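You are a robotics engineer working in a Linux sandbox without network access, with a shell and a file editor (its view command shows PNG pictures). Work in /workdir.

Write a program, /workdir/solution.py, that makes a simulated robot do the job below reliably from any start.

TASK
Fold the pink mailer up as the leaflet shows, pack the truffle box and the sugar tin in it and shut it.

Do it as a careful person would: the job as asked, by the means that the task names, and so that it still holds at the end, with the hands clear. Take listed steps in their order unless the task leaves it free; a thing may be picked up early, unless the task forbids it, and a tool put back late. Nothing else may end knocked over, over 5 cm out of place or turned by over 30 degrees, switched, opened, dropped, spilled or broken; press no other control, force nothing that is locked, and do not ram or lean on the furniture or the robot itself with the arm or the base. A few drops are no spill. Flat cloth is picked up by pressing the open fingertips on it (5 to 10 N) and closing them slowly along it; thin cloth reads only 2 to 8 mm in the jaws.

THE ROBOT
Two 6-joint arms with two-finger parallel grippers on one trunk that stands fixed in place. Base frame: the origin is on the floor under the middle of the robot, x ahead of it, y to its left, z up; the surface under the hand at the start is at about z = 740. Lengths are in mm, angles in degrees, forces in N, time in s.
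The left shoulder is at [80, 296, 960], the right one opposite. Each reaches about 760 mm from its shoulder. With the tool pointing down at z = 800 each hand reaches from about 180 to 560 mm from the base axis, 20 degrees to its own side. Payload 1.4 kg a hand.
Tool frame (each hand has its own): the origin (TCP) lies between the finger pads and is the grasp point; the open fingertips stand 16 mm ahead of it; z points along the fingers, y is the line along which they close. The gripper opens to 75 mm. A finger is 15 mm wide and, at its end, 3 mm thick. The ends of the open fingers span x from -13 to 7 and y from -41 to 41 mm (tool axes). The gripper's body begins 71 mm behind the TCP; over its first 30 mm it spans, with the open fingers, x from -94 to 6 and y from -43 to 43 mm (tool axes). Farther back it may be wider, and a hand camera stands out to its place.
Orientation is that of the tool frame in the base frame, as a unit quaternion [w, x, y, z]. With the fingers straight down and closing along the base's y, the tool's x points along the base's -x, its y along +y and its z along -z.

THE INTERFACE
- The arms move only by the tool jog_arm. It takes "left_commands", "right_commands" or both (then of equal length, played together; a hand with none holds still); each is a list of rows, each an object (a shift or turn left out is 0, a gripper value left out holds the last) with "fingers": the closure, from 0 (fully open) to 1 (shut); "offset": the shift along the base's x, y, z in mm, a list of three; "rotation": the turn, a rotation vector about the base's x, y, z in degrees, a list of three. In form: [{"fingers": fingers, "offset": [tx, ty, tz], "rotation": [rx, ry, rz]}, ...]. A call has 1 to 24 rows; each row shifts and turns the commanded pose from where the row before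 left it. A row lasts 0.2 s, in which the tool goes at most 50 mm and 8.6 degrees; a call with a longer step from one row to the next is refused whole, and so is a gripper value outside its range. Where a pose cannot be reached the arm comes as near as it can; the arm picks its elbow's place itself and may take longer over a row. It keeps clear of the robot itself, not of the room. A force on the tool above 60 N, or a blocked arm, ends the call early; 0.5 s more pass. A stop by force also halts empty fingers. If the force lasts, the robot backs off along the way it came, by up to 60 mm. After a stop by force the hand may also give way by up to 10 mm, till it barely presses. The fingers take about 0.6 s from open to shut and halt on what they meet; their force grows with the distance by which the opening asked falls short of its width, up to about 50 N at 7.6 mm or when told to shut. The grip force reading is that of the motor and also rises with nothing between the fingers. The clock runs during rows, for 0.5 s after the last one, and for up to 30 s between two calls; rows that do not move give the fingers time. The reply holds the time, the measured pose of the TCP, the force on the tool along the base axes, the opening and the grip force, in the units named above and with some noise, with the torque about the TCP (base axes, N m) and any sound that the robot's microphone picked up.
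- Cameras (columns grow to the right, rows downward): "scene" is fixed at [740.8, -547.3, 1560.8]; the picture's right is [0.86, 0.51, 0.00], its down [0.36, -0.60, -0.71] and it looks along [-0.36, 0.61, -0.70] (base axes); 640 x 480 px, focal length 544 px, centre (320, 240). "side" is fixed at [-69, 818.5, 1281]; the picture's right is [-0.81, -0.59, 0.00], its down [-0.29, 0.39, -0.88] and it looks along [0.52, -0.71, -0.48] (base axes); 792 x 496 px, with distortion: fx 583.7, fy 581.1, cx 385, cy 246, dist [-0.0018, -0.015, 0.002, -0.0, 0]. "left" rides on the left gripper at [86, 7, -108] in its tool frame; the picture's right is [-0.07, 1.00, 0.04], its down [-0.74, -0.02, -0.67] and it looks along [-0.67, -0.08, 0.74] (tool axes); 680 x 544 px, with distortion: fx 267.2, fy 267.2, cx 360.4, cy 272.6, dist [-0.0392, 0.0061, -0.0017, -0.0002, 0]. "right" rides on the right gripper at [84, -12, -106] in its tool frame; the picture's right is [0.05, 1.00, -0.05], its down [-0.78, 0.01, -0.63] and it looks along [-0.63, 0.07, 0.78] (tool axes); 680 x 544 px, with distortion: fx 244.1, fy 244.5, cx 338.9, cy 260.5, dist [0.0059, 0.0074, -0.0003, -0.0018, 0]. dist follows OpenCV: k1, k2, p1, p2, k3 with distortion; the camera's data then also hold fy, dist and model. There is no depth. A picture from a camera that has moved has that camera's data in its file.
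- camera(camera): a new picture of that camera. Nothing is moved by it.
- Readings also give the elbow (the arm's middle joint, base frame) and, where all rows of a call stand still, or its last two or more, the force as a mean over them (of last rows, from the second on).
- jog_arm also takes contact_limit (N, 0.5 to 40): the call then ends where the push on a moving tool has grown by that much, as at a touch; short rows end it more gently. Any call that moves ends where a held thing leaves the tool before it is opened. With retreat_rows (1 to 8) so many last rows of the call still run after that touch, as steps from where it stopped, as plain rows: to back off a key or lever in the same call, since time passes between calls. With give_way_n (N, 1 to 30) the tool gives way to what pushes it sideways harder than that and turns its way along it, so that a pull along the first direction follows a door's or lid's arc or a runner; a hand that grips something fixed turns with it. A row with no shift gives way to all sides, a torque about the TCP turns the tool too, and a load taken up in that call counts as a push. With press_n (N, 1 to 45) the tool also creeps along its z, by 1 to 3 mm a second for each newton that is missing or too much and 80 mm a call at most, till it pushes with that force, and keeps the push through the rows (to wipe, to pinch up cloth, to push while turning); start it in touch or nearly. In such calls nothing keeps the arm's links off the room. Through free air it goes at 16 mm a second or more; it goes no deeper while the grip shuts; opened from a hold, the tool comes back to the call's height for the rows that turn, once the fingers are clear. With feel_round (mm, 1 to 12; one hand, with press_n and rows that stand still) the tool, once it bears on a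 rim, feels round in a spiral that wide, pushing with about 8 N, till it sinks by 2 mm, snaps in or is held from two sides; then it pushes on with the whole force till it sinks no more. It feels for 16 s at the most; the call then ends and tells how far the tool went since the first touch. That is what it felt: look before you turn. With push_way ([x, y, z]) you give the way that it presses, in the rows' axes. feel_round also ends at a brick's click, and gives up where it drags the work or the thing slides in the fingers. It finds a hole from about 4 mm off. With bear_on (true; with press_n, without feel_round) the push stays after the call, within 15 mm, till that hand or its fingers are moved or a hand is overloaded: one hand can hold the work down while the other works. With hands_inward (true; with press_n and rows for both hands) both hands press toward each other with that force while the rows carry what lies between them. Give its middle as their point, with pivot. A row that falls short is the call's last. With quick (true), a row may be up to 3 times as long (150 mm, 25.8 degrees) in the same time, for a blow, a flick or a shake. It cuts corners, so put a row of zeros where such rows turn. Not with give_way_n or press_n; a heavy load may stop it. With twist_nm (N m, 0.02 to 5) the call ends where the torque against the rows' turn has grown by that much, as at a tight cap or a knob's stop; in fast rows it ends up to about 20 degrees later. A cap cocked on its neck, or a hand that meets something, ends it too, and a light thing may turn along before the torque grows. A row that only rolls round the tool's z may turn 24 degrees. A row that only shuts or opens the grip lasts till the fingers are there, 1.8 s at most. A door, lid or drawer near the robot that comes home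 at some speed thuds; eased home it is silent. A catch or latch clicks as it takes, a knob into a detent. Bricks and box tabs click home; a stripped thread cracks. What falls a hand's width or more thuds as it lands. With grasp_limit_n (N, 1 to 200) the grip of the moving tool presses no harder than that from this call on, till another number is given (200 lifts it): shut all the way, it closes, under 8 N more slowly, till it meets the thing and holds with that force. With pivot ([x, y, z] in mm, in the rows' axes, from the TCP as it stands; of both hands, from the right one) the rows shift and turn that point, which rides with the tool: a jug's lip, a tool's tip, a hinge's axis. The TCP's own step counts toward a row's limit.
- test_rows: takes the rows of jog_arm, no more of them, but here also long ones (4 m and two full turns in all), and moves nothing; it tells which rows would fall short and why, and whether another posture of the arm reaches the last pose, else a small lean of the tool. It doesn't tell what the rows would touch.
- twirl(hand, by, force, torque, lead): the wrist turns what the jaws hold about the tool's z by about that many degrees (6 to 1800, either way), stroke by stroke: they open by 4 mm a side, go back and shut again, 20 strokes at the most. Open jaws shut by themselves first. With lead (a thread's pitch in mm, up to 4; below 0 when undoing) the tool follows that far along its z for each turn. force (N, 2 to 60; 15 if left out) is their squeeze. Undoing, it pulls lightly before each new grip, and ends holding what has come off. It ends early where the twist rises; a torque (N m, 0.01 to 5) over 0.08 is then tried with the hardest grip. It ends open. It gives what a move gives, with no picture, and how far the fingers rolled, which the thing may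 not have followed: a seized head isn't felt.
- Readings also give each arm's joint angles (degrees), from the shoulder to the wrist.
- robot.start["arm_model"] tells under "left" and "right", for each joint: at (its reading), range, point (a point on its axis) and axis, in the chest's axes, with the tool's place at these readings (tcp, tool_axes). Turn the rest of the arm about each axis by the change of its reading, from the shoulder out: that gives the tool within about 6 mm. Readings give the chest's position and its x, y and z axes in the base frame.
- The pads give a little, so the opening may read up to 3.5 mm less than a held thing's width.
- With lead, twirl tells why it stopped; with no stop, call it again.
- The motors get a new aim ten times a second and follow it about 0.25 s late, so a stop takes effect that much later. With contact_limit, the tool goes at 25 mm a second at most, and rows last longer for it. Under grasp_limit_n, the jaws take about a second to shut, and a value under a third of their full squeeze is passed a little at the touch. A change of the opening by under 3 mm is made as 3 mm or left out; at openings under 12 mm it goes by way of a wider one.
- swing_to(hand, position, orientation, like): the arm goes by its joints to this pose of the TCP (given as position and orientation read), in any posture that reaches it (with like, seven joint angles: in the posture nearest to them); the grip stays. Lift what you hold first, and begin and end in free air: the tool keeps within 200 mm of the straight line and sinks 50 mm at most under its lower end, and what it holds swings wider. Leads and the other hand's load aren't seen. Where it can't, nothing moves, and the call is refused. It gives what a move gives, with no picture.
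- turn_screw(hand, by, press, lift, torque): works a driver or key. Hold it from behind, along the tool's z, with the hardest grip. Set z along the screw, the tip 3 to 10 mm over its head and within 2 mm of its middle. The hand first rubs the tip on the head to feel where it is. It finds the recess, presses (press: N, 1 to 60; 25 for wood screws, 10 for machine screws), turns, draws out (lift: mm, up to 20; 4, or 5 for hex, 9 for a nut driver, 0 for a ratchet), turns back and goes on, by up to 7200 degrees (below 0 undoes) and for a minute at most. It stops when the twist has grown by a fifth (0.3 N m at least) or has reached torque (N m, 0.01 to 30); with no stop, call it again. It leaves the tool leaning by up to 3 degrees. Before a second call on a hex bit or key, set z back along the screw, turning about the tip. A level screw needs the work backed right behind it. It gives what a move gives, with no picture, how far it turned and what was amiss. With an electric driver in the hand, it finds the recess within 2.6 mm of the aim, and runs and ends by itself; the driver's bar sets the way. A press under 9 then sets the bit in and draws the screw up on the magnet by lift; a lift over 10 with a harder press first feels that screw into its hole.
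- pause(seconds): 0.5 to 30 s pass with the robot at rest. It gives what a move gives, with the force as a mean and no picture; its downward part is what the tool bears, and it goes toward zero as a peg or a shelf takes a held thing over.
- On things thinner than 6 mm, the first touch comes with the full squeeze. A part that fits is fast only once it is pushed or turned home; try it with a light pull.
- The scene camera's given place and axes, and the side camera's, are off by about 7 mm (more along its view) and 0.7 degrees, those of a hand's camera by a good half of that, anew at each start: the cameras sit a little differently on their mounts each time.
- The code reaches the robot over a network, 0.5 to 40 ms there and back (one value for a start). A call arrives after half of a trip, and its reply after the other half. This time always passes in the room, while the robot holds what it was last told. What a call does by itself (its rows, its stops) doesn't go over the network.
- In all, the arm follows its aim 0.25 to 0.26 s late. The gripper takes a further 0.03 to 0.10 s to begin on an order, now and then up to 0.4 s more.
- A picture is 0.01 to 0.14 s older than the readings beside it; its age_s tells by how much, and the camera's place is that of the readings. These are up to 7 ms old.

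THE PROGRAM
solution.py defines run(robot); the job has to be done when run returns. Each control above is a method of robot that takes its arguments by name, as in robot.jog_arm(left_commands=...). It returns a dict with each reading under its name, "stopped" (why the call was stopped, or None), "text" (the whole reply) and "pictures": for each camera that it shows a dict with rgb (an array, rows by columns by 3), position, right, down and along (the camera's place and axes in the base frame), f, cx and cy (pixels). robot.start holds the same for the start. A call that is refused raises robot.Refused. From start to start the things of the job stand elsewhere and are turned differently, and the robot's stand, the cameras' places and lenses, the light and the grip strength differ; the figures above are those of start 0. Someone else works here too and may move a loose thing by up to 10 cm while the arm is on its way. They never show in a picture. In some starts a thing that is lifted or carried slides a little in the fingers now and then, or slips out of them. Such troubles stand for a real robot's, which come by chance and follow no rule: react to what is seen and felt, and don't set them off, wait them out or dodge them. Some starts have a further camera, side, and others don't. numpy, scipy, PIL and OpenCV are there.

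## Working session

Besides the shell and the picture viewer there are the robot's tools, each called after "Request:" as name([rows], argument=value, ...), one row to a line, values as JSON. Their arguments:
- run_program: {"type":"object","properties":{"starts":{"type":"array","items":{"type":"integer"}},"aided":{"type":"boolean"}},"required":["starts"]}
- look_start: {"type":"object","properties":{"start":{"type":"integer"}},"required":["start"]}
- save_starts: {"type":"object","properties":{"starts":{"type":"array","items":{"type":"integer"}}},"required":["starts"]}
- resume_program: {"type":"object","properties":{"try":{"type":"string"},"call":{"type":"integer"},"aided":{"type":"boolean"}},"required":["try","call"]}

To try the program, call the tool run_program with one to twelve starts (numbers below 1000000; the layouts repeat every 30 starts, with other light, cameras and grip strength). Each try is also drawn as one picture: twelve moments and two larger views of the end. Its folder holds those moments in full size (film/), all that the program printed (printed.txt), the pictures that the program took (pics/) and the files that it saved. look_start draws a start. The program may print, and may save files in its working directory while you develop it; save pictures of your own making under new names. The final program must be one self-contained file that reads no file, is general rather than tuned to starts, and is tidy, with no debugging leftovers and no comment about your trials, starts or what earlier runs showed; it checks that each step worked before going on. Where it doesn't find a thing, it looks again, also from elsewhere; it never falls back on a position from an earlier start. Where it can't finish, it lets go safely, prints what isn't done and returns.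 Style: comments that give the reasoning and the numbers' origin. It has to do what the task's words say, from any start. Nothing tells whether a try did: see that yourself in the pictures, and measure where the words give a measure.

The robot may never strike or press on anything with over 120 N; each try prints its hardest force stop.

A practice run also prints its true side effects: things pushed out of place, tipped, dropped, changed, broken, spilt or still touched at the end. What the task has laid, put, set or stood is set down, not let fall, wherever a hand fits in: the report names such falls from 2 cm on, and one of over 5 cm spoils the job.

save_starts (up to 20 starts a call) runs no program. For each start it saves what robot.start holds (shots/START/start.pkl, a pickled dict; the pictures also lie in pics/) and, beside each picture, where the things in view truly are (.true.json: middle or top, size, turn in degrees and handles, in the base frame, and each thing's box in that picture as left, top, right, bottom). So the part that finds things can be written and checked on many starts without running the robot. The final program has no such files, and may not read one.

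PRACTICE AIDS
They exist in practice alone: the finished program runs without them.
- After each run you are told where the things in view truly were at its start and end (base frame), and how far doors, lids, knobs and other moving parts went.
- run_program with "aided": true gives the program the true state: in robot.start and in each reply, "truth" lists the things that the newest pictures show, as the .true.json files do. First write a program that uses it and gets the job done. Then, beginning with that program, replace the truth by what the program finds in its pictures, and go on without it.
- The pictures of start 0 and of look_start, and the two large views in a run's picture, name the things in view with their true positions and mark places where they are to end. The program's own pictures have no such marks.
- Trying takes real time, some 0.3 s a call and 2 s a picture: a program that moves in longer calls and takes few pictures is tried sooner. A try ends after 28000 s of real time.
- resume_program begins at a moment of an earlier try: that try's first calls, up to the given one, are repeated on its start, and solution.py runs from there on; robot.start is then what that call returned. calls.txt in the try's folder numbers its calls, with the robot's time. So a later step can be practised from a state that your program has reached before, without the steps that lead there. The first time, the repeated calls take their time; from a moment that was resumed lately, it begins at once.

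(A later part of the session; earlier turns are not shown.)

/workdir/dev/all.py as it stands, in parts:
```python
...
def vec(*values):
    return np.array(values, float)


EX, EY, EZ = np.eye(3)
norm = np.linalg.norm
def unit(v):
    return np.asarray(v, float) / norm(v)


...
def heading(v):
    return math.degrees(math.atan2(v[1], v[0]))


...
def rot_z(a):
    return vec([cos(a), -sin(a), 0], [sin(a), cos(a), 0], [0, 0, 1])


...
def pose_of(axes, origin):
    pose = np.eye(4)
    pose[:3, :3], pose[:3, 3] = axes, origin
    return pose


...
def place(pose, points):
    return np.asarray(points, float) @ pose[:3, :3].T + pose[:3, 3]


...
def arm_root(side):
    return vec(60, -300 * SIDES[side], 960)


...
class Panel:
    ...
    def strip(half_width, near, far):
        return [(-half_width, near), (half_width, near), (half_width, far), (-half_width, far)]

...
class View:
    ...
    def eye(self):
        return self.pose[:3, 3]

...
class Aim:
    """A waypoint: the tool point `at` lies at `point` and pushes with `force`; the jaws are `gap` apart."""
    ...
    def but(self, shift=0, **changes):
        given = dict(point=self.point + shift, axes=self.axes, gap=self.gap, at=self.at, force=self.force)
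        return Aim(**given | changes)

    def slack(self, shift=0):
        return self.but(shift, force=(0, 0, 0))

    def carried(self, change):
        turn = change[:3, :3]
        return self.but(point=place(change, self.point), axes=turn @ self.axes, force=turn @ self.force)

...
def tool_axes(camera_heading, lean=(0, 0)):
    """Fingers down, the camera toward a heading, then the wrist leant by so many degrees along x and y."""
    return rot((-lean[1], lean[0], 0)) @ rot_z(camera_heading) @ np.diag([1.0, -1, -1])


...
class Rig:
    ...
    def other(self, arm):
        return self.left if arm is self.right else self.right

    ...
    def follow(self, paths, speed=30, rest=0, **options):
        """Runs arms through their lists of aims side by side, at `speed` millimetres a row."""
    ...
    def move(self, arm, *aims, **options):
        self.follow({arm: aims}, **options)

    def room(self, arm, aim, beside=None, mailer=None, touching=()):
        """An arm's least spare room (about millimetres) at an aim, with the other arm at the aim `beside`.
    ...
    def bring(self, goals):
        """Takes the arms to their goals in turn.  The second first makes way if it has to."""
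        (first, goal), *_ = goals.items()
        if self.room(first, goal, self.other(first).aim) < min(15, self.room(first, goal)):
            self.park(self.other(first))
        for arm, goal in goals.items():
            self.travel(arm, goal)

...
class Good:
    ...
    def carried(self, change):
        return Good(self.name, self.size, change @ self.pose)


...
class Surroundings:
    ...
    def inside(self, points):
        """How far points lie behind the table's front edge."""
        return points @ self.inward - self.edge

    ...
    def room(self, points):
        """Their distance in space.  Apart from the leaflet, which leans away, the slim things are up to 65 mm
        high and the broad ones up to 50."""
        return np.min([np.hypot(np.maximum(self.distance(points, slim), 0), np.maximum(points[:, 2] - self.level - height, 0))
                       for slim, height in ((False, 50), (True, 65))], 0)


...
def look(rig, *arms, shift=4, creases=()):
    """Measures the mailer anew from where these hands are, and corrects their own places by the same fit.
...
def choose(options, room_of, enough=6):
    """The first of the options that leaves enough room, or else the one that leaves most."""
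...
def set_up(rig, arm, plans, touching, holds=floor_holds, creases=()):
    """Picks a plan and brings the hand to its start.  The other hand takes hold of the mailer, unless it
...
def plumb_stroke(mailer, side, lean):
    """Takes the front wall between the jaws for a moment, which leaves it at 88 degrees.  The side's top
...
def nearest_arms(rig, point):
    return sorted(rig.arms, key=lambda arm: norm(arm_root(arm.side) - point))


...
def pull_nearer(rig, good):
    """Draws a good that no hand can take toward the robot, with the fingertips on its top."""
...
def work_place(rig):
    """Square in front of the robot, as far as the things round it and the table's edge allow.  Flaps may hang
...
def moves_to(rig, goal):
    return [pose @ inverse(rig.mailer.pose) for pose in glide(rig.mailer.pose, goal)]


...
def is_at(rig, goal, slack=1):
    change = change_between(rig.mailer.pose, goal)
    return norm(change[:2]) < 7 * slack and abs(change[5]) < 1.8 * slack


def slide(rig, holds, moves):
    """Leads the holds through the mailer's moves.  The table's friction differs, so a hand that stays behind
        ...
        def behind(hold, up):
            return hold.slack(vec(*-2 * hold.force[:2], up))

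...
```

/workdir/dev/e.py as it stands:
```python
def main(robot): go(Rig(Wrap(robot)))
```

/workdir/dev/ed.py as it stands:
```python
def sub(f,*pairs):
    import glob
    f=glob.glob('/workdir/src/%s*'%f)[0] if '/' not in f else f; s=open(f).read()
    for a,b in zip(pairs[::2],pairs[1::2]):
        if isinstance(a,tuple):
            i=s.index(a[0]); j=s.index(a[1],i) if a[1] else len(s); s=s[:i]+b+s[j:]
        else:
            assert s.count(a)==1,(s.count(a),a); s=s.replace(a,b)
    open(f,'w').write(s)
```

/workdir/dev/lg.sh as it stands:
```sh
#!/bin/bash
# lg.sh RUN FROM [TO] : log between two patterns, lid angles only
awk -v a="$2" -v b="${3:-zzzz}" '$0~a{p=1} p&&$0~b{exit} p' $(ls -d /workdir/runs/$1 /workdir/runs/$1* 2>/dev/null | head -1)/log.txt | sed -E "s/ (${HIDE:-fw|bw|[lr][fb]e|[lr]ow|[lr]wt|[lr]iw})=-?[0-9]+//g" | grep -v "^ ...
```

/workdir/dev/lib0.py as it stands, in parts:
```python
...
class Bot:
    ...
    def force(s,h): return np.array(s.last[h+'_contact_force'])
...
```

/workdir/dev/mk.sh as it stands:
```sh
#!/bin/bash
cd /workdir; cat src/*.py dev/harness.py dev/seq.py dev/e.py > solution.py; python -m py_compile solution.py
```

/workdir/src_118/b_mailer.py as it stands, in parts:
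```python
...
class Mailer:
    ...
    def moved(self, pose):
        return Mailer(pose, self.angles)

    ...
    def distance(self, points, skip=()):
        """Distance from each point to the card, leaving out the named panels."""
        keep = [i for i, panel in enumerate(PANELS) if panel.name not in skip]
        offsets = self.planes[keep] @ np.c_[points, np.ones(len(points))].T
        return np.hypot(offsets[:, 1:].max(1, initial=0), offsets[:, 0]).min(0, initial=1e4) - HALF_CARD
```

```bash
cd /workdir/dev; sed -n '/^def fit_mailer/,$p' ../src/c_vision.py; grep -h "^#[0-9]* look" ../runs/1[12][0-9]_start*/log.txt | wc -l; grep -c "share" ../runs/12[12]_start*/log.txt; for r in ../runs/12[12]_start* ../runs/118_start*; do echo $r $(grep -A3 "== close the right side 0" $r/log.txt | grep -m1 look | cut -c1-40); done
```

```text
def fit_mailer(views, guess, shift, creases=None, only=None):
    """Refines the mailer's place on the table (off by about `shift`), the creases named with their
    uncertainties, and the views' poses, until the model's edges lie on those in the pictures.
    Gives the mailer and the share of its expected edges that were found."""
    creases = creases or {}
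    first_view = 3 + len(creases)
    prior = np.r_[shift, shift, shift / 2.5, list(creases.values()), np.concatenate([v.doubt for v in views])]
    carried = np.array([[hangs_on(panel.name, name) for panel in PANELS] for name in creases])
    given = [view.pose for view in views]
    change, mailer = np.zeros(len(prior)), guess
    for trust in (2.5, 1.5, 0.9, 0.5, 0.25, 0.1, 0, 0):
        slopes, misses, reaches = [], [], []
        for k, view in enumerate(views):
            number, points, pixels, normals = expected_edges(view, mailer, only)
            pull = np.stack([((view.pixels(points + e) - pixels) * normals).sum(1) for e in (EX, EY, EZ)], 1)
            slope = np.zeros((len(points), len(prior)))
            slope[:, :2], slope[:, 2] = pull[:, :2], np.radians(np.cross(points - mailer.middle, pull)[:, 2])
            for j, name in enumerate(creases):
                panel = PANEL[name]
                turning = np.cross(points - mailer.point(*panel.corners[0], on=name), pull)
                slope[:, 3 + j] = np.radians(turning @ mailer.way(*panel.axis, on=name)) * carried[j][number]
            slope[:, first_view + 6 * k:][:, :6] = -np.c_[pull, np.radians(np.cross(points - view.anchor, pull))]
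            reaches.append(np.clip(trust * norm(slope * prior, axis=1), 2.5, 40))
            misses.append(edge_offsets(view, pixels, normals, reaches[-1]))
            slopes.append(slope)
        found = np.isfinite(np.concatenate(misses))
        slope, miss, reach = (np.concatenate(parts)[found] for parts in (slopes, misses, reaches))
        step = np.zeros(len(prior))
        for _ in range(5):
            weight = 0.3 / (1 + ((miss - slope @ step) / (0.3 * reach)) ** 2) / (reach / 2.5)
            step = np.linalg.solve(slope.T * weight @ slope + np.diag(prior ** -2.0),
                                   slope.T @ (weight * miss) - change / prior ** 2)
        change += step
        mailer = Mailer(motion(vec(*change[:2], 0, 0, 0, change[2]), guess.middle) @ guess.pose,
                        guess.angles | {name: guess.angles[name] + change[3 + j] for j, name in enumerate(creases)})
        for k, view in enumerate(views):
            view.pose = motion(change[first_view + 6 * k:][:6], view.anchor) @ given[k]
    return mailer, (np.abs(miss) < 1.5).sum() / (len(found) + 5)


def agreement(views, mailer, only):
    """The number of the model's edge points that the pictures show within 2 mm, less that of the others.
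    Points that fall on the same piece of an edge count as one."""
    score = 0
    for view in views:
        _, points, pixels, normals = expected_edges(view, mailer, only)
        reach = np.maximum(2 * view.focal[0] / norm(points - view.eye, axis=1), 1.5)
        merit = np.nan_to_num(1 - 0.5 * (edge_offsets(view, pixels, normals, reach) / reach) ** 2, nan=-1)
        score += (merit / (np.clip(1 - cdist(pixels, pixels) / (3 * reach), 0, 1) * (normals @ normals.T > 0)).sum(0)).sum()
    return score


def colour_votes(view, mailer):
    """Rays some 6 mm apart through the room round the mailer: +1 for one that sees pink, -1 for any other."""
    spacing = max(2, round(6 * view.focal[0] / norm(mailer.middle - view.eye)))
    rows, columns = (spacing * index for index in np.nonzero(view.hidden[::spacing, ::spacing] == 0))
    rays = view.rays(np.c_[columns, rows])
    near = norm(np.cross(mailer.point(0, 20, 50) - view.eye, rays), axis=1) < 240 * norm(rays, axis=1)
    return rays[near], 2 * view.pink[rows, columns][near] - 1


RANGES = {"front wall": (0, 110), "back wall": (0, 93), "lid": (-12, 92), "tuck flap": (-6, 124), "front ear": (-70, 120),
          "back ear": (0, 120), "outer wall": (0, 90), "inner wall": (0, 180), "lid wing": (-6, 120)}


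def measure(views, guess, shift, creases):
    """Like fit_mailer, for creases that may stand anywhere in their ranges.  Parents must come first.
    The lid's edges can be mistaken for the tray's, so for it and its flaps the pink area counts too."""
    mailer = fit_mailer(views, guess, shift, only=~carried_by(creases))[0]
    colours = [(view.eye, *colour_votes(view, mailer)) for view in views]

    def merit(name, only, state):
        score = agreement(views, state, only) - 0.08 * abs(state.bend(name) - guess.bend(name))
        for eye, rays, votes in colours if hangs_on(name, "lid") else ():
            score += 0.1 * votes[state.first_hit(eye, rays)[0] >= 0].sum()
        return score

    for k, name in enumerate(creases):
        angles = steps(*RANGES[name.removeprefix("left ").removeprefix("right ")], 1 if name in ("back wall", "lid") else 2)
        mailer = max((mailer.bent(name, angle) for angle in angles), key=partial(merit, name, ~carried_by(creases[k + 1:])))
    return fit_mailer(views, mailer, 2, dict.fromkeys(creases, 2))


def lid_by_print(views, mailer):
    """A lid that is nearly shut hardly changes the outline.  This is the angle at which the print on it looks
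    most alike in two views, after that likeness (up to 1)."""
    flat = np.stack(np.broadcast_arrays(*np.ogrid[-75:75, LID_Y + 8:TUCK_Y - 8], -HALF_CARD), -1)

    def likeness(angle):
        points = place(mailer.folded({"lid": angle}).frame("lid"), flat)
        shades = [sample(view.rgb[..., 1], view.pixels(points), 0) for view in views]
        prints = [(shade - cv2.blur(shade, (15, 15))) * view.shows(points) for view, shade in zip(views, shades)]
        return np.dot(*(unit(detail.ravel() + 1e-9) for detail in prints))

    return max((likeness(angle), angle) for angle in steps(66, 94, 0.5))


def search_mailer(views, guess):
    """Where the mailer, folded as it is, has pink inside its outline and none round it."""
    shifts = vec(*itertools.product(range(-128, 129, 8), range(-128, 129, 8), [0]))
    best = (-np.inf, guess)
    for turn in range(-48, 49, 4):
        turned, votes = guess.moved(motion(vec(0, 0, 0, 0, 0, turn), guess.middle) @ guess.pose), 0
        rim = np.vstack([place(turned.frames[i], point) for i, point in zip(OUTLINE[0][::6], OUTLINE[1][::6])])
        probes = (rim[:, None] + 12 * vec(EX, -EX, EY, -EY)).reshape(-1, 3)
        for view in views:
            inside = turned.first_hit(view.eye, probes - view.eye)[0] >= 0
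            pink = sample((2 * view.pink - 1) * (view.hidden == 0), view.pixels(probes + shifts[:, None]), 0)
            votes = votes + pink @ np.where(inside, 1, -3)
        if votes.max() > best[0]:
            best = votes.max(), turned.moved(pose_of(np.eye(3), shifts[votes.argmax()]) @ turned.pose)
    return best[1]


1980
../runs/121_start35/log.txt:0
../runs/121_start36/log.txt:0
../runs/121_start37/log.txt:1
../runs/121_start39/log.txt:2
../runs/121_start58/log.txt:0
../runs/122_start38/log.txt:0
../runs/122_start43/log.txt:0
../runs/122_start47/log.txt:1
../runs/122_start49/log.txt:0
../runs/122_start51/log.txt:0
../runs/122_start52/log.txt:0
../runs/122_start55/log.txt:1
../runs/122_start57/log.txt:0
../runs/122_start75/log.txt:0
../runs/122_start76/log.txt:0
../runs/121_start35 #350 look rl [416.9 -7.6] -88.9
../runs/121_start36 #342 look rl [363.4 -1.6] -90.2
../runs/121_start37 #322 look rl [421.6 -5.2] -91.3
../runs/121_start39 #327 look rl [422.2 -0.3] -92.0
../runs/121_start58 #308 look rl [389.6 1.7] -91.2
../runs/122_start38
../runs/122_start43 #326 look rl [421. 0.] -91.0
../runs/122_start47 #316 look rl [420.8 -3.4] -91.2
../runs/122_start49 #343 look rl [437.2 -1.4] -89.3
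../runs/122_start51 #333 look rl [368.2 4.3] -90.4
../runs/122_start52 #321 look rl [375.6 -1.3] -89.5
../runs/122_start55 #346 look rl [393.8 2.6] -89.6
../runs/122_start57 #323 look rl [397.1 2. ] -90.1
../runs/122_start75 #335 look rl [445.6 -4.4] -89.8
../runs/122_start76 #337 look rl [396.4 -2.8] -91.3
../runs/118_start31 #322 look rl [379.4 -1.6] -90.8
../runs/118_start33 #322 look rl [422.5 0.3] -88.9
../runs/118_start34 #319 look rl [352.2 -5.5] -87.7
../runs/118_start56 #321 look rl [435. -2.9] -90.2
../runs/118_start58 #310 look rl [374.3 2.3] -91.1
../runs/118_start59
```

```bash
cd /workdir/dev; for r in 121_start36 121_start58 122_start49 122_start52 122_start55 122_start57 122_start76 118_start31 118_start34; do echo $r $(grep -B3 -m1 "^back wall" ../runs/$r/log.txt | grep "TRUE\|look" | sed -E 's/ (fw|[lr]fe|[lr]ow|[lr]wt|[lr]iw|rbe)=-?[0-9]+//g'| cut -c1-60); done
```

```text
121_start36 #367 TRUE [414, 4, 743] -94 bw=88 lbe=93 #371 look r [412.3 3.8] -93.5 bw=88(+0)
121_start58 #334 TRUE [400, 4, 746] -96 bw=86 lbe=95 #338 look r [402.6 1. ] -95.6 bw=86(-0)
122_start49 #364 TRUE [437, -1, 742] -89 1 bw=88 lbe=89 #368 look r [437.1 2.1] -89.7 bw=88(-0)
122_start52 #345 TRUE [406, 3, 742] -95 bw=88 lbe=94 #349 look r [406.2 4.7] -94.6 bw=87(-0)
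122_start55 #370 TRUE [411, 4, 747] -94 bw=88 lbe=94 #374 look r [411.6 4.1] -94.0 bw=88(-0)
122_start57 #347 TRUE [405, 2, 740] -93 bw=87 lbe=93 #351 look r [405.9 3.1] -93.3 bw=87(-1)
122_start76 #361 TRUE [412, -2, 742] -92 bw=86 lbe=92 llw=1 #365 look r [412.8 -2.7] -92.3 bw=86(-0)
118_start31 #348 TRUE [406, 1, 742] -93 bw=87 lbe=92 #352 look r [406.9 -1. ] -93.2 bw=87(-0)
118_start34 #345 TRUE [416, 5, 734] -95 bw=87 lbe=96 llw=1 #349 look r [406. 3.2] -95.6 bw=87(-0)
```

```bash
cd /workdir/dev; grep "^moved\|has moved" ../runs/*/log.txt | cut -c1-160; grep -h "^sugar tin\|^truffle box" ../runs/1[12]*/log.txt | python -c "
import sys,re,numpy as np
for l in sys.stdin:
    v=[np.array(x.split(),float) for x in re.findall(r'\[([^\]]*)\]',l)]
    if len(v)<2 or np.linalg.norm(v[0]-v[1])>12: print(l.strip())
"
```

```text
../runs/103_start4/log.txt:TROUBLE the blank has moved run do_job persist survey survey check_still
../runs/103_start4/log.txt:TROUBLE the blank has moved run do_job persist survey survey check_still
../runs/103_start4/log.txt:TROUBLE the blank has moved run do_job persist survey survey check_still
truffle box [567.3 437.2 761.9] None None
truffle box [567. 431.1 762.1] None None
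truffle box [566.8 431.4 762.1] None None
truffle box [567. 430.8 762.1] None None
truffle box [567. 430.8 762.1] None None
truffle box [566.9 431.2 762.1] None None
truffle box [567. 431.1 762.1] None None
truffle box [567. 431.1 762.1] None None
truffle box [566.8 431.1 762.1] None None
truffle box [566.9 431.2 762.1] None None
truffle box [566.7 431.5 762.1] None None
truffle box [567. 431.1 762.1] None None
truffle box [566.8 431.1 762.1] None None
truffle box [566.6 431.5 762.1] None None
truffle box [567. 430.8 762.1] None None
truffle box [566.6 431.5 762.1] None None
truffle box [566.9 431.2 762.1] None None
truffle box [566.9 431.2 762.1] None None
truffle box [566.9 431.2 762.1] None None
truffle box [567. 431.1 762.1] None None
truffle box [566.5 431.6 762.1] None None
truffle box [566.9 431.2 762.1] None None
truffle box [567. 430.8 762.1] None None
truffle box [566.7 431.5 762.1] None None
truffle box [567. 431.2 762.1] None None
truffle box [567. 431.1 762.1] None None
truffle box [566.8 431.1 762.1] None None
truffle box [566.7 431.5 762.1] None None
truffle box [566.6 431.2 762.1] None None
truffle box [566.5 431.4 762.1] None None
truffle box [566.8 431.4 762.1] None None
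truffle box [566.6 431.2 762.1] None None
truffle box [566.7 431.5 762.1] None None
truffle box [566.9 431.2 762.1] None None
truffle box [566.7 431.5 762.1] None None
truffle box [566.8 431.2 762.1] None None
truffle box [566.8 431.4 762.1] None None
truffle box [566.9 431.2 762.1] None None
truffle box [567. 430.8 762.1] None None
truffle box [566.9 431.2 762.1] None None
truffle box [566.2 438.1 761.8] None None
truffle box [344.1 340.4 746.2] None None
truffle box [339.6 366.9 748.9] None None
truffle box [598.2 485.8 749. ] [586. 414.6 748.9] [95. 41.6 19.9]
sugar tin [533.2 -300.6 741.8] None None
truffle box [471. 417.9 748.5] None None
```

```bash
cd /workdir/dev; cp -r ../src ../src_122; cat > p.py <<'E'
from ed import sub
sub('j1',('def pull_nearer','def pick_up'),'''def pull_nearer(rig, good):
    """Draws a good that no hand can take toward the robot, with the fingertips on its top.  A hand reaches
    farthest when it leans well back with its camera to the side."""
    arm = nearest_arms(rig, good.middle)[0]
    homeward = unit((arm_root(arm.side) - good.middle) * (1, 1, 0))
    touches = [Aim(place(good.pose, good.size[2] * EZ), tool_axes(heading(homeward) + turn, lean * homeward), 0, force=-3.5 * EZ)
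               for lean in (28, 40, 52, 62) for turn in (0, 50, -50, 90, -90)]
    ways = [90 * rot_z(turn) @ homeward for turn in (0, 25, -25, 50, -50, 80, -80)]

    def room_of(option):
        press, way = option
        for share in (0.5, 1):
            corners = good.corners + share * way
            yield min(rig.surroundings.distance(corners).min(), rig.mailer.distance(corners).min(),
                      rig.surroundings.inside(corners).min()) - 10 * share
        yield from (rig.room(arm, aim, touching=[good.name]) for aim in (press.slack(30 * EZ), press, press.but(way)))

    press, way = choose(itertools.product(touches, ways), room_of, enough=12)
    rig.bring({arm: press.slack(30 * EZ)})
    rig.move(arm, press.slack(), press, press.but(way), press.slack(way), press.slack(way + 40 * EZ), speed=10)
    rig.goods[good.name] = good.carried(pose_of(np.eye(3), way))


''')
sub('j2','''            break
    rig.mailer = rig.mailer.moved(moves[-1] @ rig.mailer.pose)
''','''            break
    rig.follow({arm: path[-1:] for arm, path in paths.items()})
    rig.mailer = rig.mailer.moved(moves[-1] @ rig.mailer.pose)
    for arm in holds:
        arm.way_out = [aim.carried(moves[-1]) for aim in arm.way_out]
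''',
'''def end_holds(rig''','''def behind(hold, up):
    """Where a hook is just clear of its flap's end, and so much higher."""
    return hold.slack(vec(*-2 * hold.force[:2], up))


def end_holds(rig''',
'''            beside = [other.carried(move) for other in holds.values()]
            if rig.room(arm, hold.carried(move), *beside, mailer=mailer.moved(move @ mailer.pose)) < 4:
''','''            beside, state = [other.carried(move) for other in holds.values()], mailer.moved(move @ mailer.pose)
            if any(rig.room(arm, aim.carried(move), *beside, mailer=state) < 4 for aim in (hold, behind(hold, 45))):
''',
'''        def behind(hold, up):
            return hold.slack(vec(*-2 * hold.force[:2], up))

''','',
'behind(hold, 40) for','behind(hold, 45) for','for up in (3, 50)]','for up in (3, 45)]',
'''def lead_to(rig, goal, slack=1):
    """Slides the mailer by its upright front wall."""
''','''def lead(rig, arm, aims, goal):
    """Takes the upright front wall and slides the mailer by it.  If the other hand has a hold, it goes along."""
    (start, astride, grip), holder, moves = aims, rig.other(arm), moves_to(rig, goal)
    rig.move(arm, start, astride, grip, speed=15, rest=2)
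    slide(rig, {arm: grip} | ({holder: holder.aim} if holder.way_out else {}), moves)
    rig.move(arm, *(aim.carried(moves[-1]) for aim in (astride, astride, start)))


def lead_to(rig, goal, slack=1):
    """Leads the mailer to a pose with the hand that has more room for it."""
''',
'''        mailer, moves = rig.mailer, moves_to(rig, goal)

        def room_of(option):
            arm, lean''','''        mailer = rig.mailer

        def room_of(option):
            arm, lean''',
('        (start, _), (astride, _), (grip, _) = plumb','        look(rig, arm, shift=8'),'''        lead(rig, arm, [aim for aim, _ in plumb_stroke(rig.mailer, arm.side, lean)], goal)
''')
sub('i_',('    # With the lid off the table there','\n\ndef plumb_stroke'),'',
'''    plans = (partial(plumb_stroke, side=arm.side, lean=lean) for lean in (10, 16, 22, 30))
''','''    plans = [partial(plumb_stroke, side=arm.side, lean=lean) for lean in (10, 16, 22, 30)]
    # With the lid off the table there may be room for the tray at a better place.  It takes both hands to
    # bring it there: led by the ear alone, it would swing like a trailer.
    if not is_at(rig, goal := work_place(rig), 2):
        lead(rig, arm, set_up(rig, arm, plans, ["front wall"]), goal)
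''')
E
python p.py; grep -n "rrow\|cls\|cal" ../runs/122_start{51,75,38}/cks.txt ../runs/121_start36/cks.txt; echo "def main(robot):
    global UNTIL; UNTIL='cls'
    go(auto(robot,'12[12]:rrow'))" > e.py; ./mk.sh; grep -n "def inside\|def lying" -A6 ../src/b_mailer.py
```

```text
../runs/122_start51/cks.txt:1:cal 62 116
../runs/122_start51/cks.txt:13:rrow 329 572
../runs/122_start75/cks.txt:1:cal 61 113
../runs/122_start75/cks.txt:13:rrow 323 552
../runs/122_start75/cks.txt:15:cls 408 694
../runs/122_start38/cks.txt:1:cal 62 118
../runs/121_start36/cks.txt:1:cal 63 118
../runs/121_start36/cks.txt:13:rrow 338 586
../runs/121_start36/cks.txt:15:cls 419 722
117:    def lying(self):
118-        """The panels that lie flat on the table."""
119-        return [panel.name for panel, frame in zip(PANELS, self.frames) if frame[2, 2] > cos(3)]
120-
121-    def first_hit(self, eye, rays):
122-        """For rays from one point: the panel that each meets first (-1: none) and at what multiple of it."""
123-        nearest, which = np.full(len(rays), np.inf), np.full(len(rays), -1)
```

Request:
resume_program(try="122_start51", call=329, aided=true)

```text
start 51: the program ran to its end; ended at 719 s after 84 calls; force stops 0; side effects: none; picture: runs/123_start51/film.png
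truly, at the start (base frame, mm): pink mailer middle [382.0, 38.0, 747.0], turned -86.0 degrees; truffle box middle [544.0, 301.0, 755.0], turned 23.0 degrees; pink mailer inside top [386.0, 38.0, 748.0], turned -86.0 degrees; sugar tin middle [346.0, -356.0, 754.0], turned 160.0 degrees; copper post middle [259.0, 445.0, 776.0], turned 49.0 degrees; copper post middle [250.0, 502.0, 776.0], turned -23.0 degrees; copper post middle [292.0, 380.0, 776.0], turned -50.0 degrees; copper post middle [254.0, 605.0, 776.0], turned -49.0 degrees; pink mailer right front ear middle [300.0, -85.0, 747.0], turned to -0.0 degrees (shut 90.0, open 0.0); pink mailer front wall middle [290.0, 30.0, 747.0], turned to 0.0 degrees (shut 90.0, open 0.0); napkin holder middle [477.0, 493.0, 760.0], turned -79.0 degrees; pink mailer right outer wall middle [392.0, -89.0, 747.0], turned to -0.0 degrees (shut 90.0, open 0.0); pink mailer right wall top middle [394.0, -126.0, 746.0], turned to 0.0 degrees (shut 90.0, open 0.0); pink mailer right inner wall middle [397.0, -162.0, 746.0], turned to 0.0 degrees (shut 90.0, open 0.0); pink mailer left inner wall middle [366.0, 237.0, 747.0], turned to -0.0 degrees (shut 90.0, open 0.0); pink mailer right back ear middle [482.0, -71.0, 747.0], turned to -0.0 degrees (shut 90.0, open 0.0)
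truly, at the end (base frame, mm): pink mailer middle [421.0, -2.0, 746.0], turned -89.0 degrees; truffle box middle [544.0, 301.0, 755.0], turned 23.0 degrees; pink mailer inside top [425.0, -2.0, 748.0], turned -89.0 degrees; sugar tin middle [346.0, -356.0, 754.0], turned 160.0 degrees; pink mailer right wall top middle [422.0, -93.0, 813.0], turned to 92.6 degrees (shut 90.0, open 0.0); pink mailer left wall top middle [420.0, 88.0, 813.0], turned to 93.1 degrees (shut 90.0, open 0.0); pink mailer right lid wing middle [483.0, -109.0, 871.0], turned to 1.0 degrees (shut 90.0, open 0.0); pink mailer left lid wing middle [481.0, 105.0, 871.0], turned to 0.4 degrees (shut 90.0, open 0.0); pink mailer right outer wall middle [422.0, -96.0, 780.0], turned to 89.6 degrees (shut 90.0, open 0.0); pink mailer right inner wall middle [422.0, -89.0, 780.0], turned to 86.7 degrees (shut 90.0, open 0.0); pink mailer left outer wall middle [420.0, 91.0, 780.0], turned to 89.6 degrees (shut 90.0, open 0.0); pink mailer left inner wall middle [421.0, 84.0, 780.0], turned to 86.3 degrees (shut 90.0, open 0.0); pink mailer right front ear middle [389.0, -93.0, 779.0], turned to 89.5 degrees (shut 90.0, open 0.0); pink mailer left front ear middle [387.0, 87.0, 779.0], turned to 89.5 degrees (shut 90.0, open 0.0); pink mailer right back ear middle [455.0, -92.0, 779.0], turned to 89.5 degrees (shut 90.0, open 0.0); pink mailer left back ear middle [454.0, 88.0, 779.0], turned to 89.5 degrees (shut 90.0, open 0.0)
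truly, parts that move: pink mailer right front ear turns from 90 (shut) to 0 (open) degrees: -0 at the start, -74.6 to 150.4 on the way, 89.5 at the end; pink mailer front wall turns from 90 (shut) to 0 (open) degrees: 0 at the start, 0 to 160.1 on the way, 88.6 at the end; pink mailer right outer wall turns from 90 (shut) to 0 (open) degrees: -0 at the start, -0 to 90.5 on the way, 89.6 at the end; pink mailer right wall top turns from 90 (shut) to 0 (open) degrees: 0 at the start, 0 to 94.9 on the way, 92.6 at the end; pink mailer right inner wall turns from 90 (shut) to 0 (open) degrees: 0 at the start, 0 to 126.5 on the way, 86.7 at the end; pink mailer left inner wall turns from 90 (shut) to 0 (open) degrees: -0 at the start, -0.1 to 126.5 on the way, 86.3 at the end; pink mailer right back ear turns from 90 (shut) to 0 (open) degrees: -0 at the start, -0 to 153.6 on the way, 89.5 at the end; pink mailer left wall top turns from 90 (shut) to 0 (open) degrees: -0 at the start, -0 to 94.1 on the way, 93.1 at the end
```

```bash
cd /workdir/dev; HIDE='[lr]fe|[lr]ow|[lr]wt|[lr]iw|rbe' ./lg.sh 123_start51 . "close the left" | sed -n '12,34p'; echo "def main(robot): go(Rig(Wrap(robot)))" > e.py; ./mk.sh
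```

```text
 #350 TRUE [367, 5, 746] -91 bw=46 lbe=89
 #353 l [-86.3 19.8 45.4] err [3.7 -1.2 0.4] push [0. 1.1 -8.2] w 2.0
 #354 TRUE [367, 5, 747] -91 fw=92 bw=88 lbe=90
share 0.60
#357 look r [367.7 6.2] -91.4
#365 look r [415.7 -1.8] -89.7 bw=87(-0)
back wall 87.3105636511292
 #366 TRUE [417, -1, 746] -89 fw=88 bw=88 lbe=90
#372 look r [414.9 1. ] -90.0(+0)
 #374 r [88. 8.8 26.8] err [1.9 2.8 8. ] push [-1.5 2.7 -7.4] w 9.0
 #375 TRUE [416, 0, 747] -90 bw=88 lbe=90
 #378 TRUE [418, -1, 746] -89 bw=88 lbe=89
 #380 heard: click, click
 #380 r [70.7 -36.7 66.3] err [1.4 1.3 -2.2] push [-2.1 2. -44.1] w 14.0
 #381 TRUE [418, -1, 746] -89 bw=88 lbe=89
#387 look rl [418.7 0.5] -89.1 l=-3(+0)
 #388 TRUE [419, -1, 746] -89 lbe=90 rlw=1
```

Request:
run_program(starts=[68,105,81,30,61,32,63,64,40,41,42,44], aided=true)

```text
start 68: the program ran to its end; ended at 1099 s after 590 calls; force stops 0; side effects: none; picture: runs/124_start68/film.png
truly, at the start (base frame, mm): pink mailer middle [457.0, 134.0, 751.0], turned -134.0 degrees; truffle box middle [577.0, 418.0, 761.0], turned 91.0 degrees; pink mailer inside top [460.0, 131.0, 753.0], turned -134.0 degrees; sugar tin middle [398.0, -199.0, 760.0], turned 113.0 degrees; copper post middle [355.0, 534.0, 781.0], turned 32.0 degrees; copper post middle [319.0, 635.0, 781.0], turned -12.0 degrees; pink mailer right inner wall middle [317.0, -9.0, 751.0], turned to 0.0 degrees (shut 90.0, open 0.0); pink mailer right wall top middle [342.0, 17.0, 751.0], turned to 0.0 degrees (shut 90.0, open 0.0); pink mailer right outer wall middle [368.0, 43.0, 751.0], turned to -0.0 degrees (shut 90.0, open 0.0); pink mailer right front ear middle [311.0, 115.0, 751.0], turned to -0.0 degrees (shut 90.0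, open 0.0); pink mailer right back ear middle [441.0, -13.0, 751.0], turned to 0.0 degrees (shut 90.0, open 0.0); copper post middle [383.0, 684.0, 781.0], turned 12.0 degrees; copper post middle [346.0, 745.0, 781.0], turned -11.0 degrees; pink mailer right lid wing middle [513.0, -71.0, 751.0], turned to 0.0 degrees (shut 90.0, open 0.0); pink mailer front wall middle [391.0, 198.0, 751.0], turned to 0.0 degrees (shut 90.0, open 0.0); pink mailer back wall middle [523.0, 69.0, 751.0], turned to -0.0 degrees (shut 90.0, open 0.0)
truly, at the end (base frame, mm): pink mailer middle [415.0, 3.0, 751.0], turned -92.0 degrees; truffle box middle [451.0, 4.0, 764.0], turned -92.0 degrees; sugar tin middle [403.0, -11.0, 763.0], turned 85.0 degrees; battery middle [308.0, -368.0, 765.0], turned -119.0 degrees; battery middle [343.0, -387.0, 765.0], turned -119.0 degrees; battery rest middle [325.0, -378.0, 757.0], turned -119.0 degrees; white globe middle [447.0, -357.0, 775.0], turned 28.0 degrees; white globe middle [475.0, -409.0, 775.0], turned 28.0 degrees; white globe middle [499.0, -329.0, 775.0], turned 28.0 degrees; globe holder middle [487.0, -369.0, 756.0], turned -62.0 degrees; copper post middle [355.0, 534.0, 781.0], turned 32.0 degrees; white globe middle [527.0, -381.0, 775.0], turned 28.0 degrees; pink mailer left wall top middle [419.0, 93.0, 818.0], turned to 93.6 degrees (shut 90.0, open 0.0); pink mailer right wall top middle [412.0, -87.0, 818.0], turned to 92.1 degrees (shut 90.0, open 0.0); pink mailer left front ear middle [386.0, 94.0, 784.0], turned to 89.5 degrees (shut 90.0, open 0.0); pink mailer left outer wall middle [419.0, 96.0, 785.0], turned to 89.6 degrees (shut 90.0, open 0.0)
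truly, parts that move: pink mailer right inner wall turns from 90 (shut) to 0 (open) degrees: 0 at the start, 0 to 124.9 on the way, 87.3 at the end; pink mailer right wall top turns from 90 (shut) to 0 (open) degrees: 0 at the start, 0 to 94.7 on the way, 92.1 at the end; pink mailer right outer wall turns from 90 (shut) to 0 (open) degrees: -0 at the start, -0 to 90.4 on the way, 89.6 at the end; pink mailer right front ear turns from 90 (shut) to 0 (open) degrees: -0 at the start, -77.5 to 150.2 on the way, 89.5 at the end; pink mailer right back ear turns from 90 (shut) to 0 (open) degrees: 0 at the start, 0 to 158.9 on the way, 89.5 at the end; pink mailer right lid wing turns from 90 (shut) to 0 (open) degrees: 0 at the start, 0 to 162.2 on the way, 95 at the end; pink mailer front wall turns from 90 (shut) to 0 (open) degrees: 0 at the start, 0 to 161 on the way, 89.4 at the end; pink mailer back wall turns from 90 (shut) to 0 (open) degrees: -0 at the start, -0.1 to 91.1 on the way, 90.8 at the end
Could not pack the sugar tin: the hands find no room.
The mailer is folded, packed and shut.

start 105: the program ran to its end; ended at 1638 s after 692 calls; force stops 0; side effects: none; picture: runs/124_start105/film.png
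truly, at the start (base frame, mm): pink mailer middle [480.0, 181.0, 743.0], turned -86.0 degrees; truffle box middle [711.0, 404.0, 754.0], turned 108.0 degrees; pink mailer inside top [484.0, 181.0, 745.0], turned -86.0 degrees; sugar tin middle [470.0, -187.0, 752.0], turned 55.0 degrees; pink mailer left front ear middle [381.0, 291.0, 743.0], turned to -0.0 degrees (shut 90.0, open 0.0); pink mailer front wall middle [388.0, 175.0, 743.0], turned to 0.0 degrees (shut 90.0, open 0.0); pink mailer left outer wall middle [471.0, 308.0, 743.0], turned to -0.0 degrees (shut 90.0, open 0.0); pink mailer left wall top middle [469.0, 344.0, 743.0], turned to -0.0 degrees (shut 90.0, open 0.0); pink mailer left inner wall middle [466.0, 381.0, 743.0], turned to -0.0 degrees (shut 90.0, open 0.0); pink mailer right front ear middle [397.0, 59.0, 743.0], turned to -0.0 degrees (shut 90.0, open 0.0); pink mailer left back ear middle [563.0, 303.0, 743.0], turned to 0.0 degrees (shut 90.0, open 0.0); pink mailer back wall middle [572.0, 187.0, 743.0], turned to -0.0 degrees (shut 90.0, open 0.0); pink mailer right inner wall middle [493.0, -19.0, 743.0], turned to 0.0 degrees (shut 90.0, open 0.0); pink mailer right wall top middle [491.0, 17.0, 743.0], turned to 0.0 degrees (shut 90.0, open 0.0); pink mailer right outer wall middle [488.0, 54.0, 743.0], turned to -0.0 degrees (shut 90.0, open 0.0); pink mailer right back ear middle [579.0, 71.0, 743.0], turned to 0.0 degrees (shut 90.0, open 0.0)
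truly, at the end (base frame, mm): pink mailer middle [425.0, 12.0, 743.0], turned -92.0 degrees; truffle box middle [456.0, 17.0, 757.0], turned -93.0 degrees; sugar tin middle [402.0, -2.0, 755.0], turned 70.0 degrees; battery middle [501.0, -301.0, 757.0], turned -65.0 degrees; battery rest middle [519.0, -292.0, 750.0], turned -65.0 degrees; battery middle [538.0, -283.0, 757.0], turned -65.0 degrees; pink mailer left wall top middle [428.0, 102.0, 810.0], turned to 93.6 degrees (shut 90.0, open 0.0); pink mailer left front ear middle [395.0, 103.0, 776.0], turned to 89.5 degrees (shut 90.0, open 0.0); pink mailer left outer wall middle [428.0, 105.0, 777.0], turned to 89.6 degrees (shut 90.0, open 0.0); pink mailer right wall top middle [421.0, -79.0, 810.0], turned to 93.4 degrees (shut 90.0, open 0.0); pink mailer left lid wing middle [428.0, 91.0, 787.0], turned to 94.8 degrees (shut 90.0, open 0.0); pink mailer left inner wall middle [428.0, 98.0, 777.0], turned to 85.8 degrees (shut 90.0, open 0.0); pink mailer right outer wall middle [421.0, -82.0, 777.0], turned to 89.6 degrees (shut 90.0, open 0.0); pink mailer right lid wing middle [422.0, -69.0, 787.0], turned to 94.2 degrees (shut 90.0, open 0.0); pink mailer right inner wall middle [422.0, -75.0, 777.0], turned to 86.0 degrees (shut 90.0, open 0.0); copper post middle [406.0, 609.0, 773.0], turned 27.0 degrees
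truly, parts that move: pink mailer left front ear turns from 90 (shut) to 0 (open) degrees: -0 at the start, -77.1 to 150.4 on the way, 89.5 at the end; pink mailer front wall turns from 90 (shut) to 0 (open) degrees: 0 at the start, 0 to 160.8 on the way, 89.5 at the end; pink mailer left outer wall turns from 90 (shut) to 0 (open) degrees: -0 at the start, -0 to 90.5 on the way, 89.6 at the end; pink mailer left wall top turns from 90 (shut) to 0 (open) degrees: -0 at the start, -0 to 94.9 on the way, 93.6 at the end; pink mailer left inner wall turns from 90 (shut) to 0 (open) degrees: -0 at the start, -0 to 123.9 on the way, 85.8 at the end; pink mailer right front ear turns from 90 (shut) to 0 (open) degrees: -0 at the start, -77.1 to 149.9 on the way, 89.5 at the end; pink mailer left back ear turns from 90 (shut) to 0 (open) degrees: 0 at the start, 0 to 155.5 on the way, 89.5 at the end; pink mailer back wall turns from 90 (shut) to 0 (open) degrees: -0 at the start, -0.4 to 91.1 on the way, 90.8 at the end
Could not tuck in the lid: the right hand has left its path.
Could not tuck in the lid: the hands find no room.
not done: press home the lid l=89 tf=91
The mailer is folded, packed and shut.

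start 81: the program ran to its end; ended at 1721 s after 668 calls; force stops 0; side effects: none; picture: runs/124_start81/film.png
truly, at the start (base frame, mm): pink mailer middle [381.0, 38.0, 746.0], turned -86.0 degrees; truffle box middle [544.0, 301.0, 755.0], turned 23.0 degrees; pink mailer inside top [385.0, 38.0, 748.0], turned -86.0 degrees; sugar tin middle [346.0, -356.0, 754.0], turned 160.0 degrees; pink mailer left front ear middle [281.0, 147.0, 747.0], turned to 0.0 degrees (shut 90.0, open 0.0); pink mailer left outer wall middle [371.0, 164.0, 747.0], turned to 0.1 degrees (shut 90.0, open 0.0); pink mailer left wall top middle [369.0, 201.0, 747.0], turned to -0.0 degrees (shut 90.0, open 0.0); pink mailer front wall middle [289.0, 31.0, 747.0], turned to 0.0 degrees (shut 90.0, open 0.0); pink mailer left inner wall middle [366.0, 237.0, 747.0], turned to -0.0 degrees (shut 90.0, open 0.0); pink mailer left back ear middle [463.0, 161.0, 747.0], turned to -0.0 degrees (shut 90.0, open 0.0); pink mailer right front ear middle [299.0, -85.0, 747.0], turned to -0.0 degrees (shut 90.0, open 0.0); pink mailer back wall middle [474.0, 45.0, 747.0], turned to 0.0 degrees (shut 90.0, open 0.0); pink mailer right inner wall middle [396.0, -162.0, 746.0], turned to 0.0 degrees (shut 90.0, open 0.0); pink mailer right wall top middle [394.0, -126.0, 746.0], turned to 0.0 degrees (shut 90.0, open 0.0); pink mailer right outer wall middle [391.0, -89.0, 746.0], turned to -0.0 degrees (shut 90.0, open 0.0); copper post middle [292.0, 380.0, 776.0], turned -50.0 degrees
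truly, at the end (base frame, mm): pink mailer middle [408.0, 5.0, 746.0], turned -91.0 degrees; truffle box middle [442.0, 12.0, 758.0], turned -92.0 degrees; pink mailer inside top [412.0, 5.0, 748.0], turned -91.0 degrees; sugar tin middle [391.0, -8.0, 757.0], turned 169.0 degrees; copper post middle [292.0, 380.0, 776.0], turned -50.0 degrees; copper post middle [259.0, 445.0, 776.0], turned 49.0 degrees; copper post middle [250.0, 502.0, 776.0], turned -23.0 degrees; napkin holder middle [477.0, 493.0, 760.0], turned -79.0 degrees; pink mailer left wall top middle [410.0, 95.0, 813.0], turned to 93.4 degrees (shut 90.0, open 0.0); pink mailer right wall top middle [406.0, -85.0, 813.0], turned to 93.0 degrees (shut 90.0, open 0.0); pink mailer left front ear middle [377.0, 96.0, 779.0], turned to 89.5 degrees (shut 90.0, open 0.0); pink mailer left outer wall middle [410.0, 99.0, 780.0], turned to 89.6 degrees (shut 90.0, open 0.0); pink mailer left lid wing middle [408.0, 85.0, 793.0], turned to 94.8 degrees (shut 90.0, open 0.0); pink mailer right front ear middle [373.0, -84.0, 779.0], turned to 89.5 degrees (shut 90.0, open 0.0); pink mailer left inner wall middle [410.0, 91.0, 780.0], turned to 85.9 degrees (shut 90.0, open 0.0); pink mailer right outer wall middle [406.0, -88.0, 780.0], turned to 89.6 degrees (shut 90.0, open 0.0)
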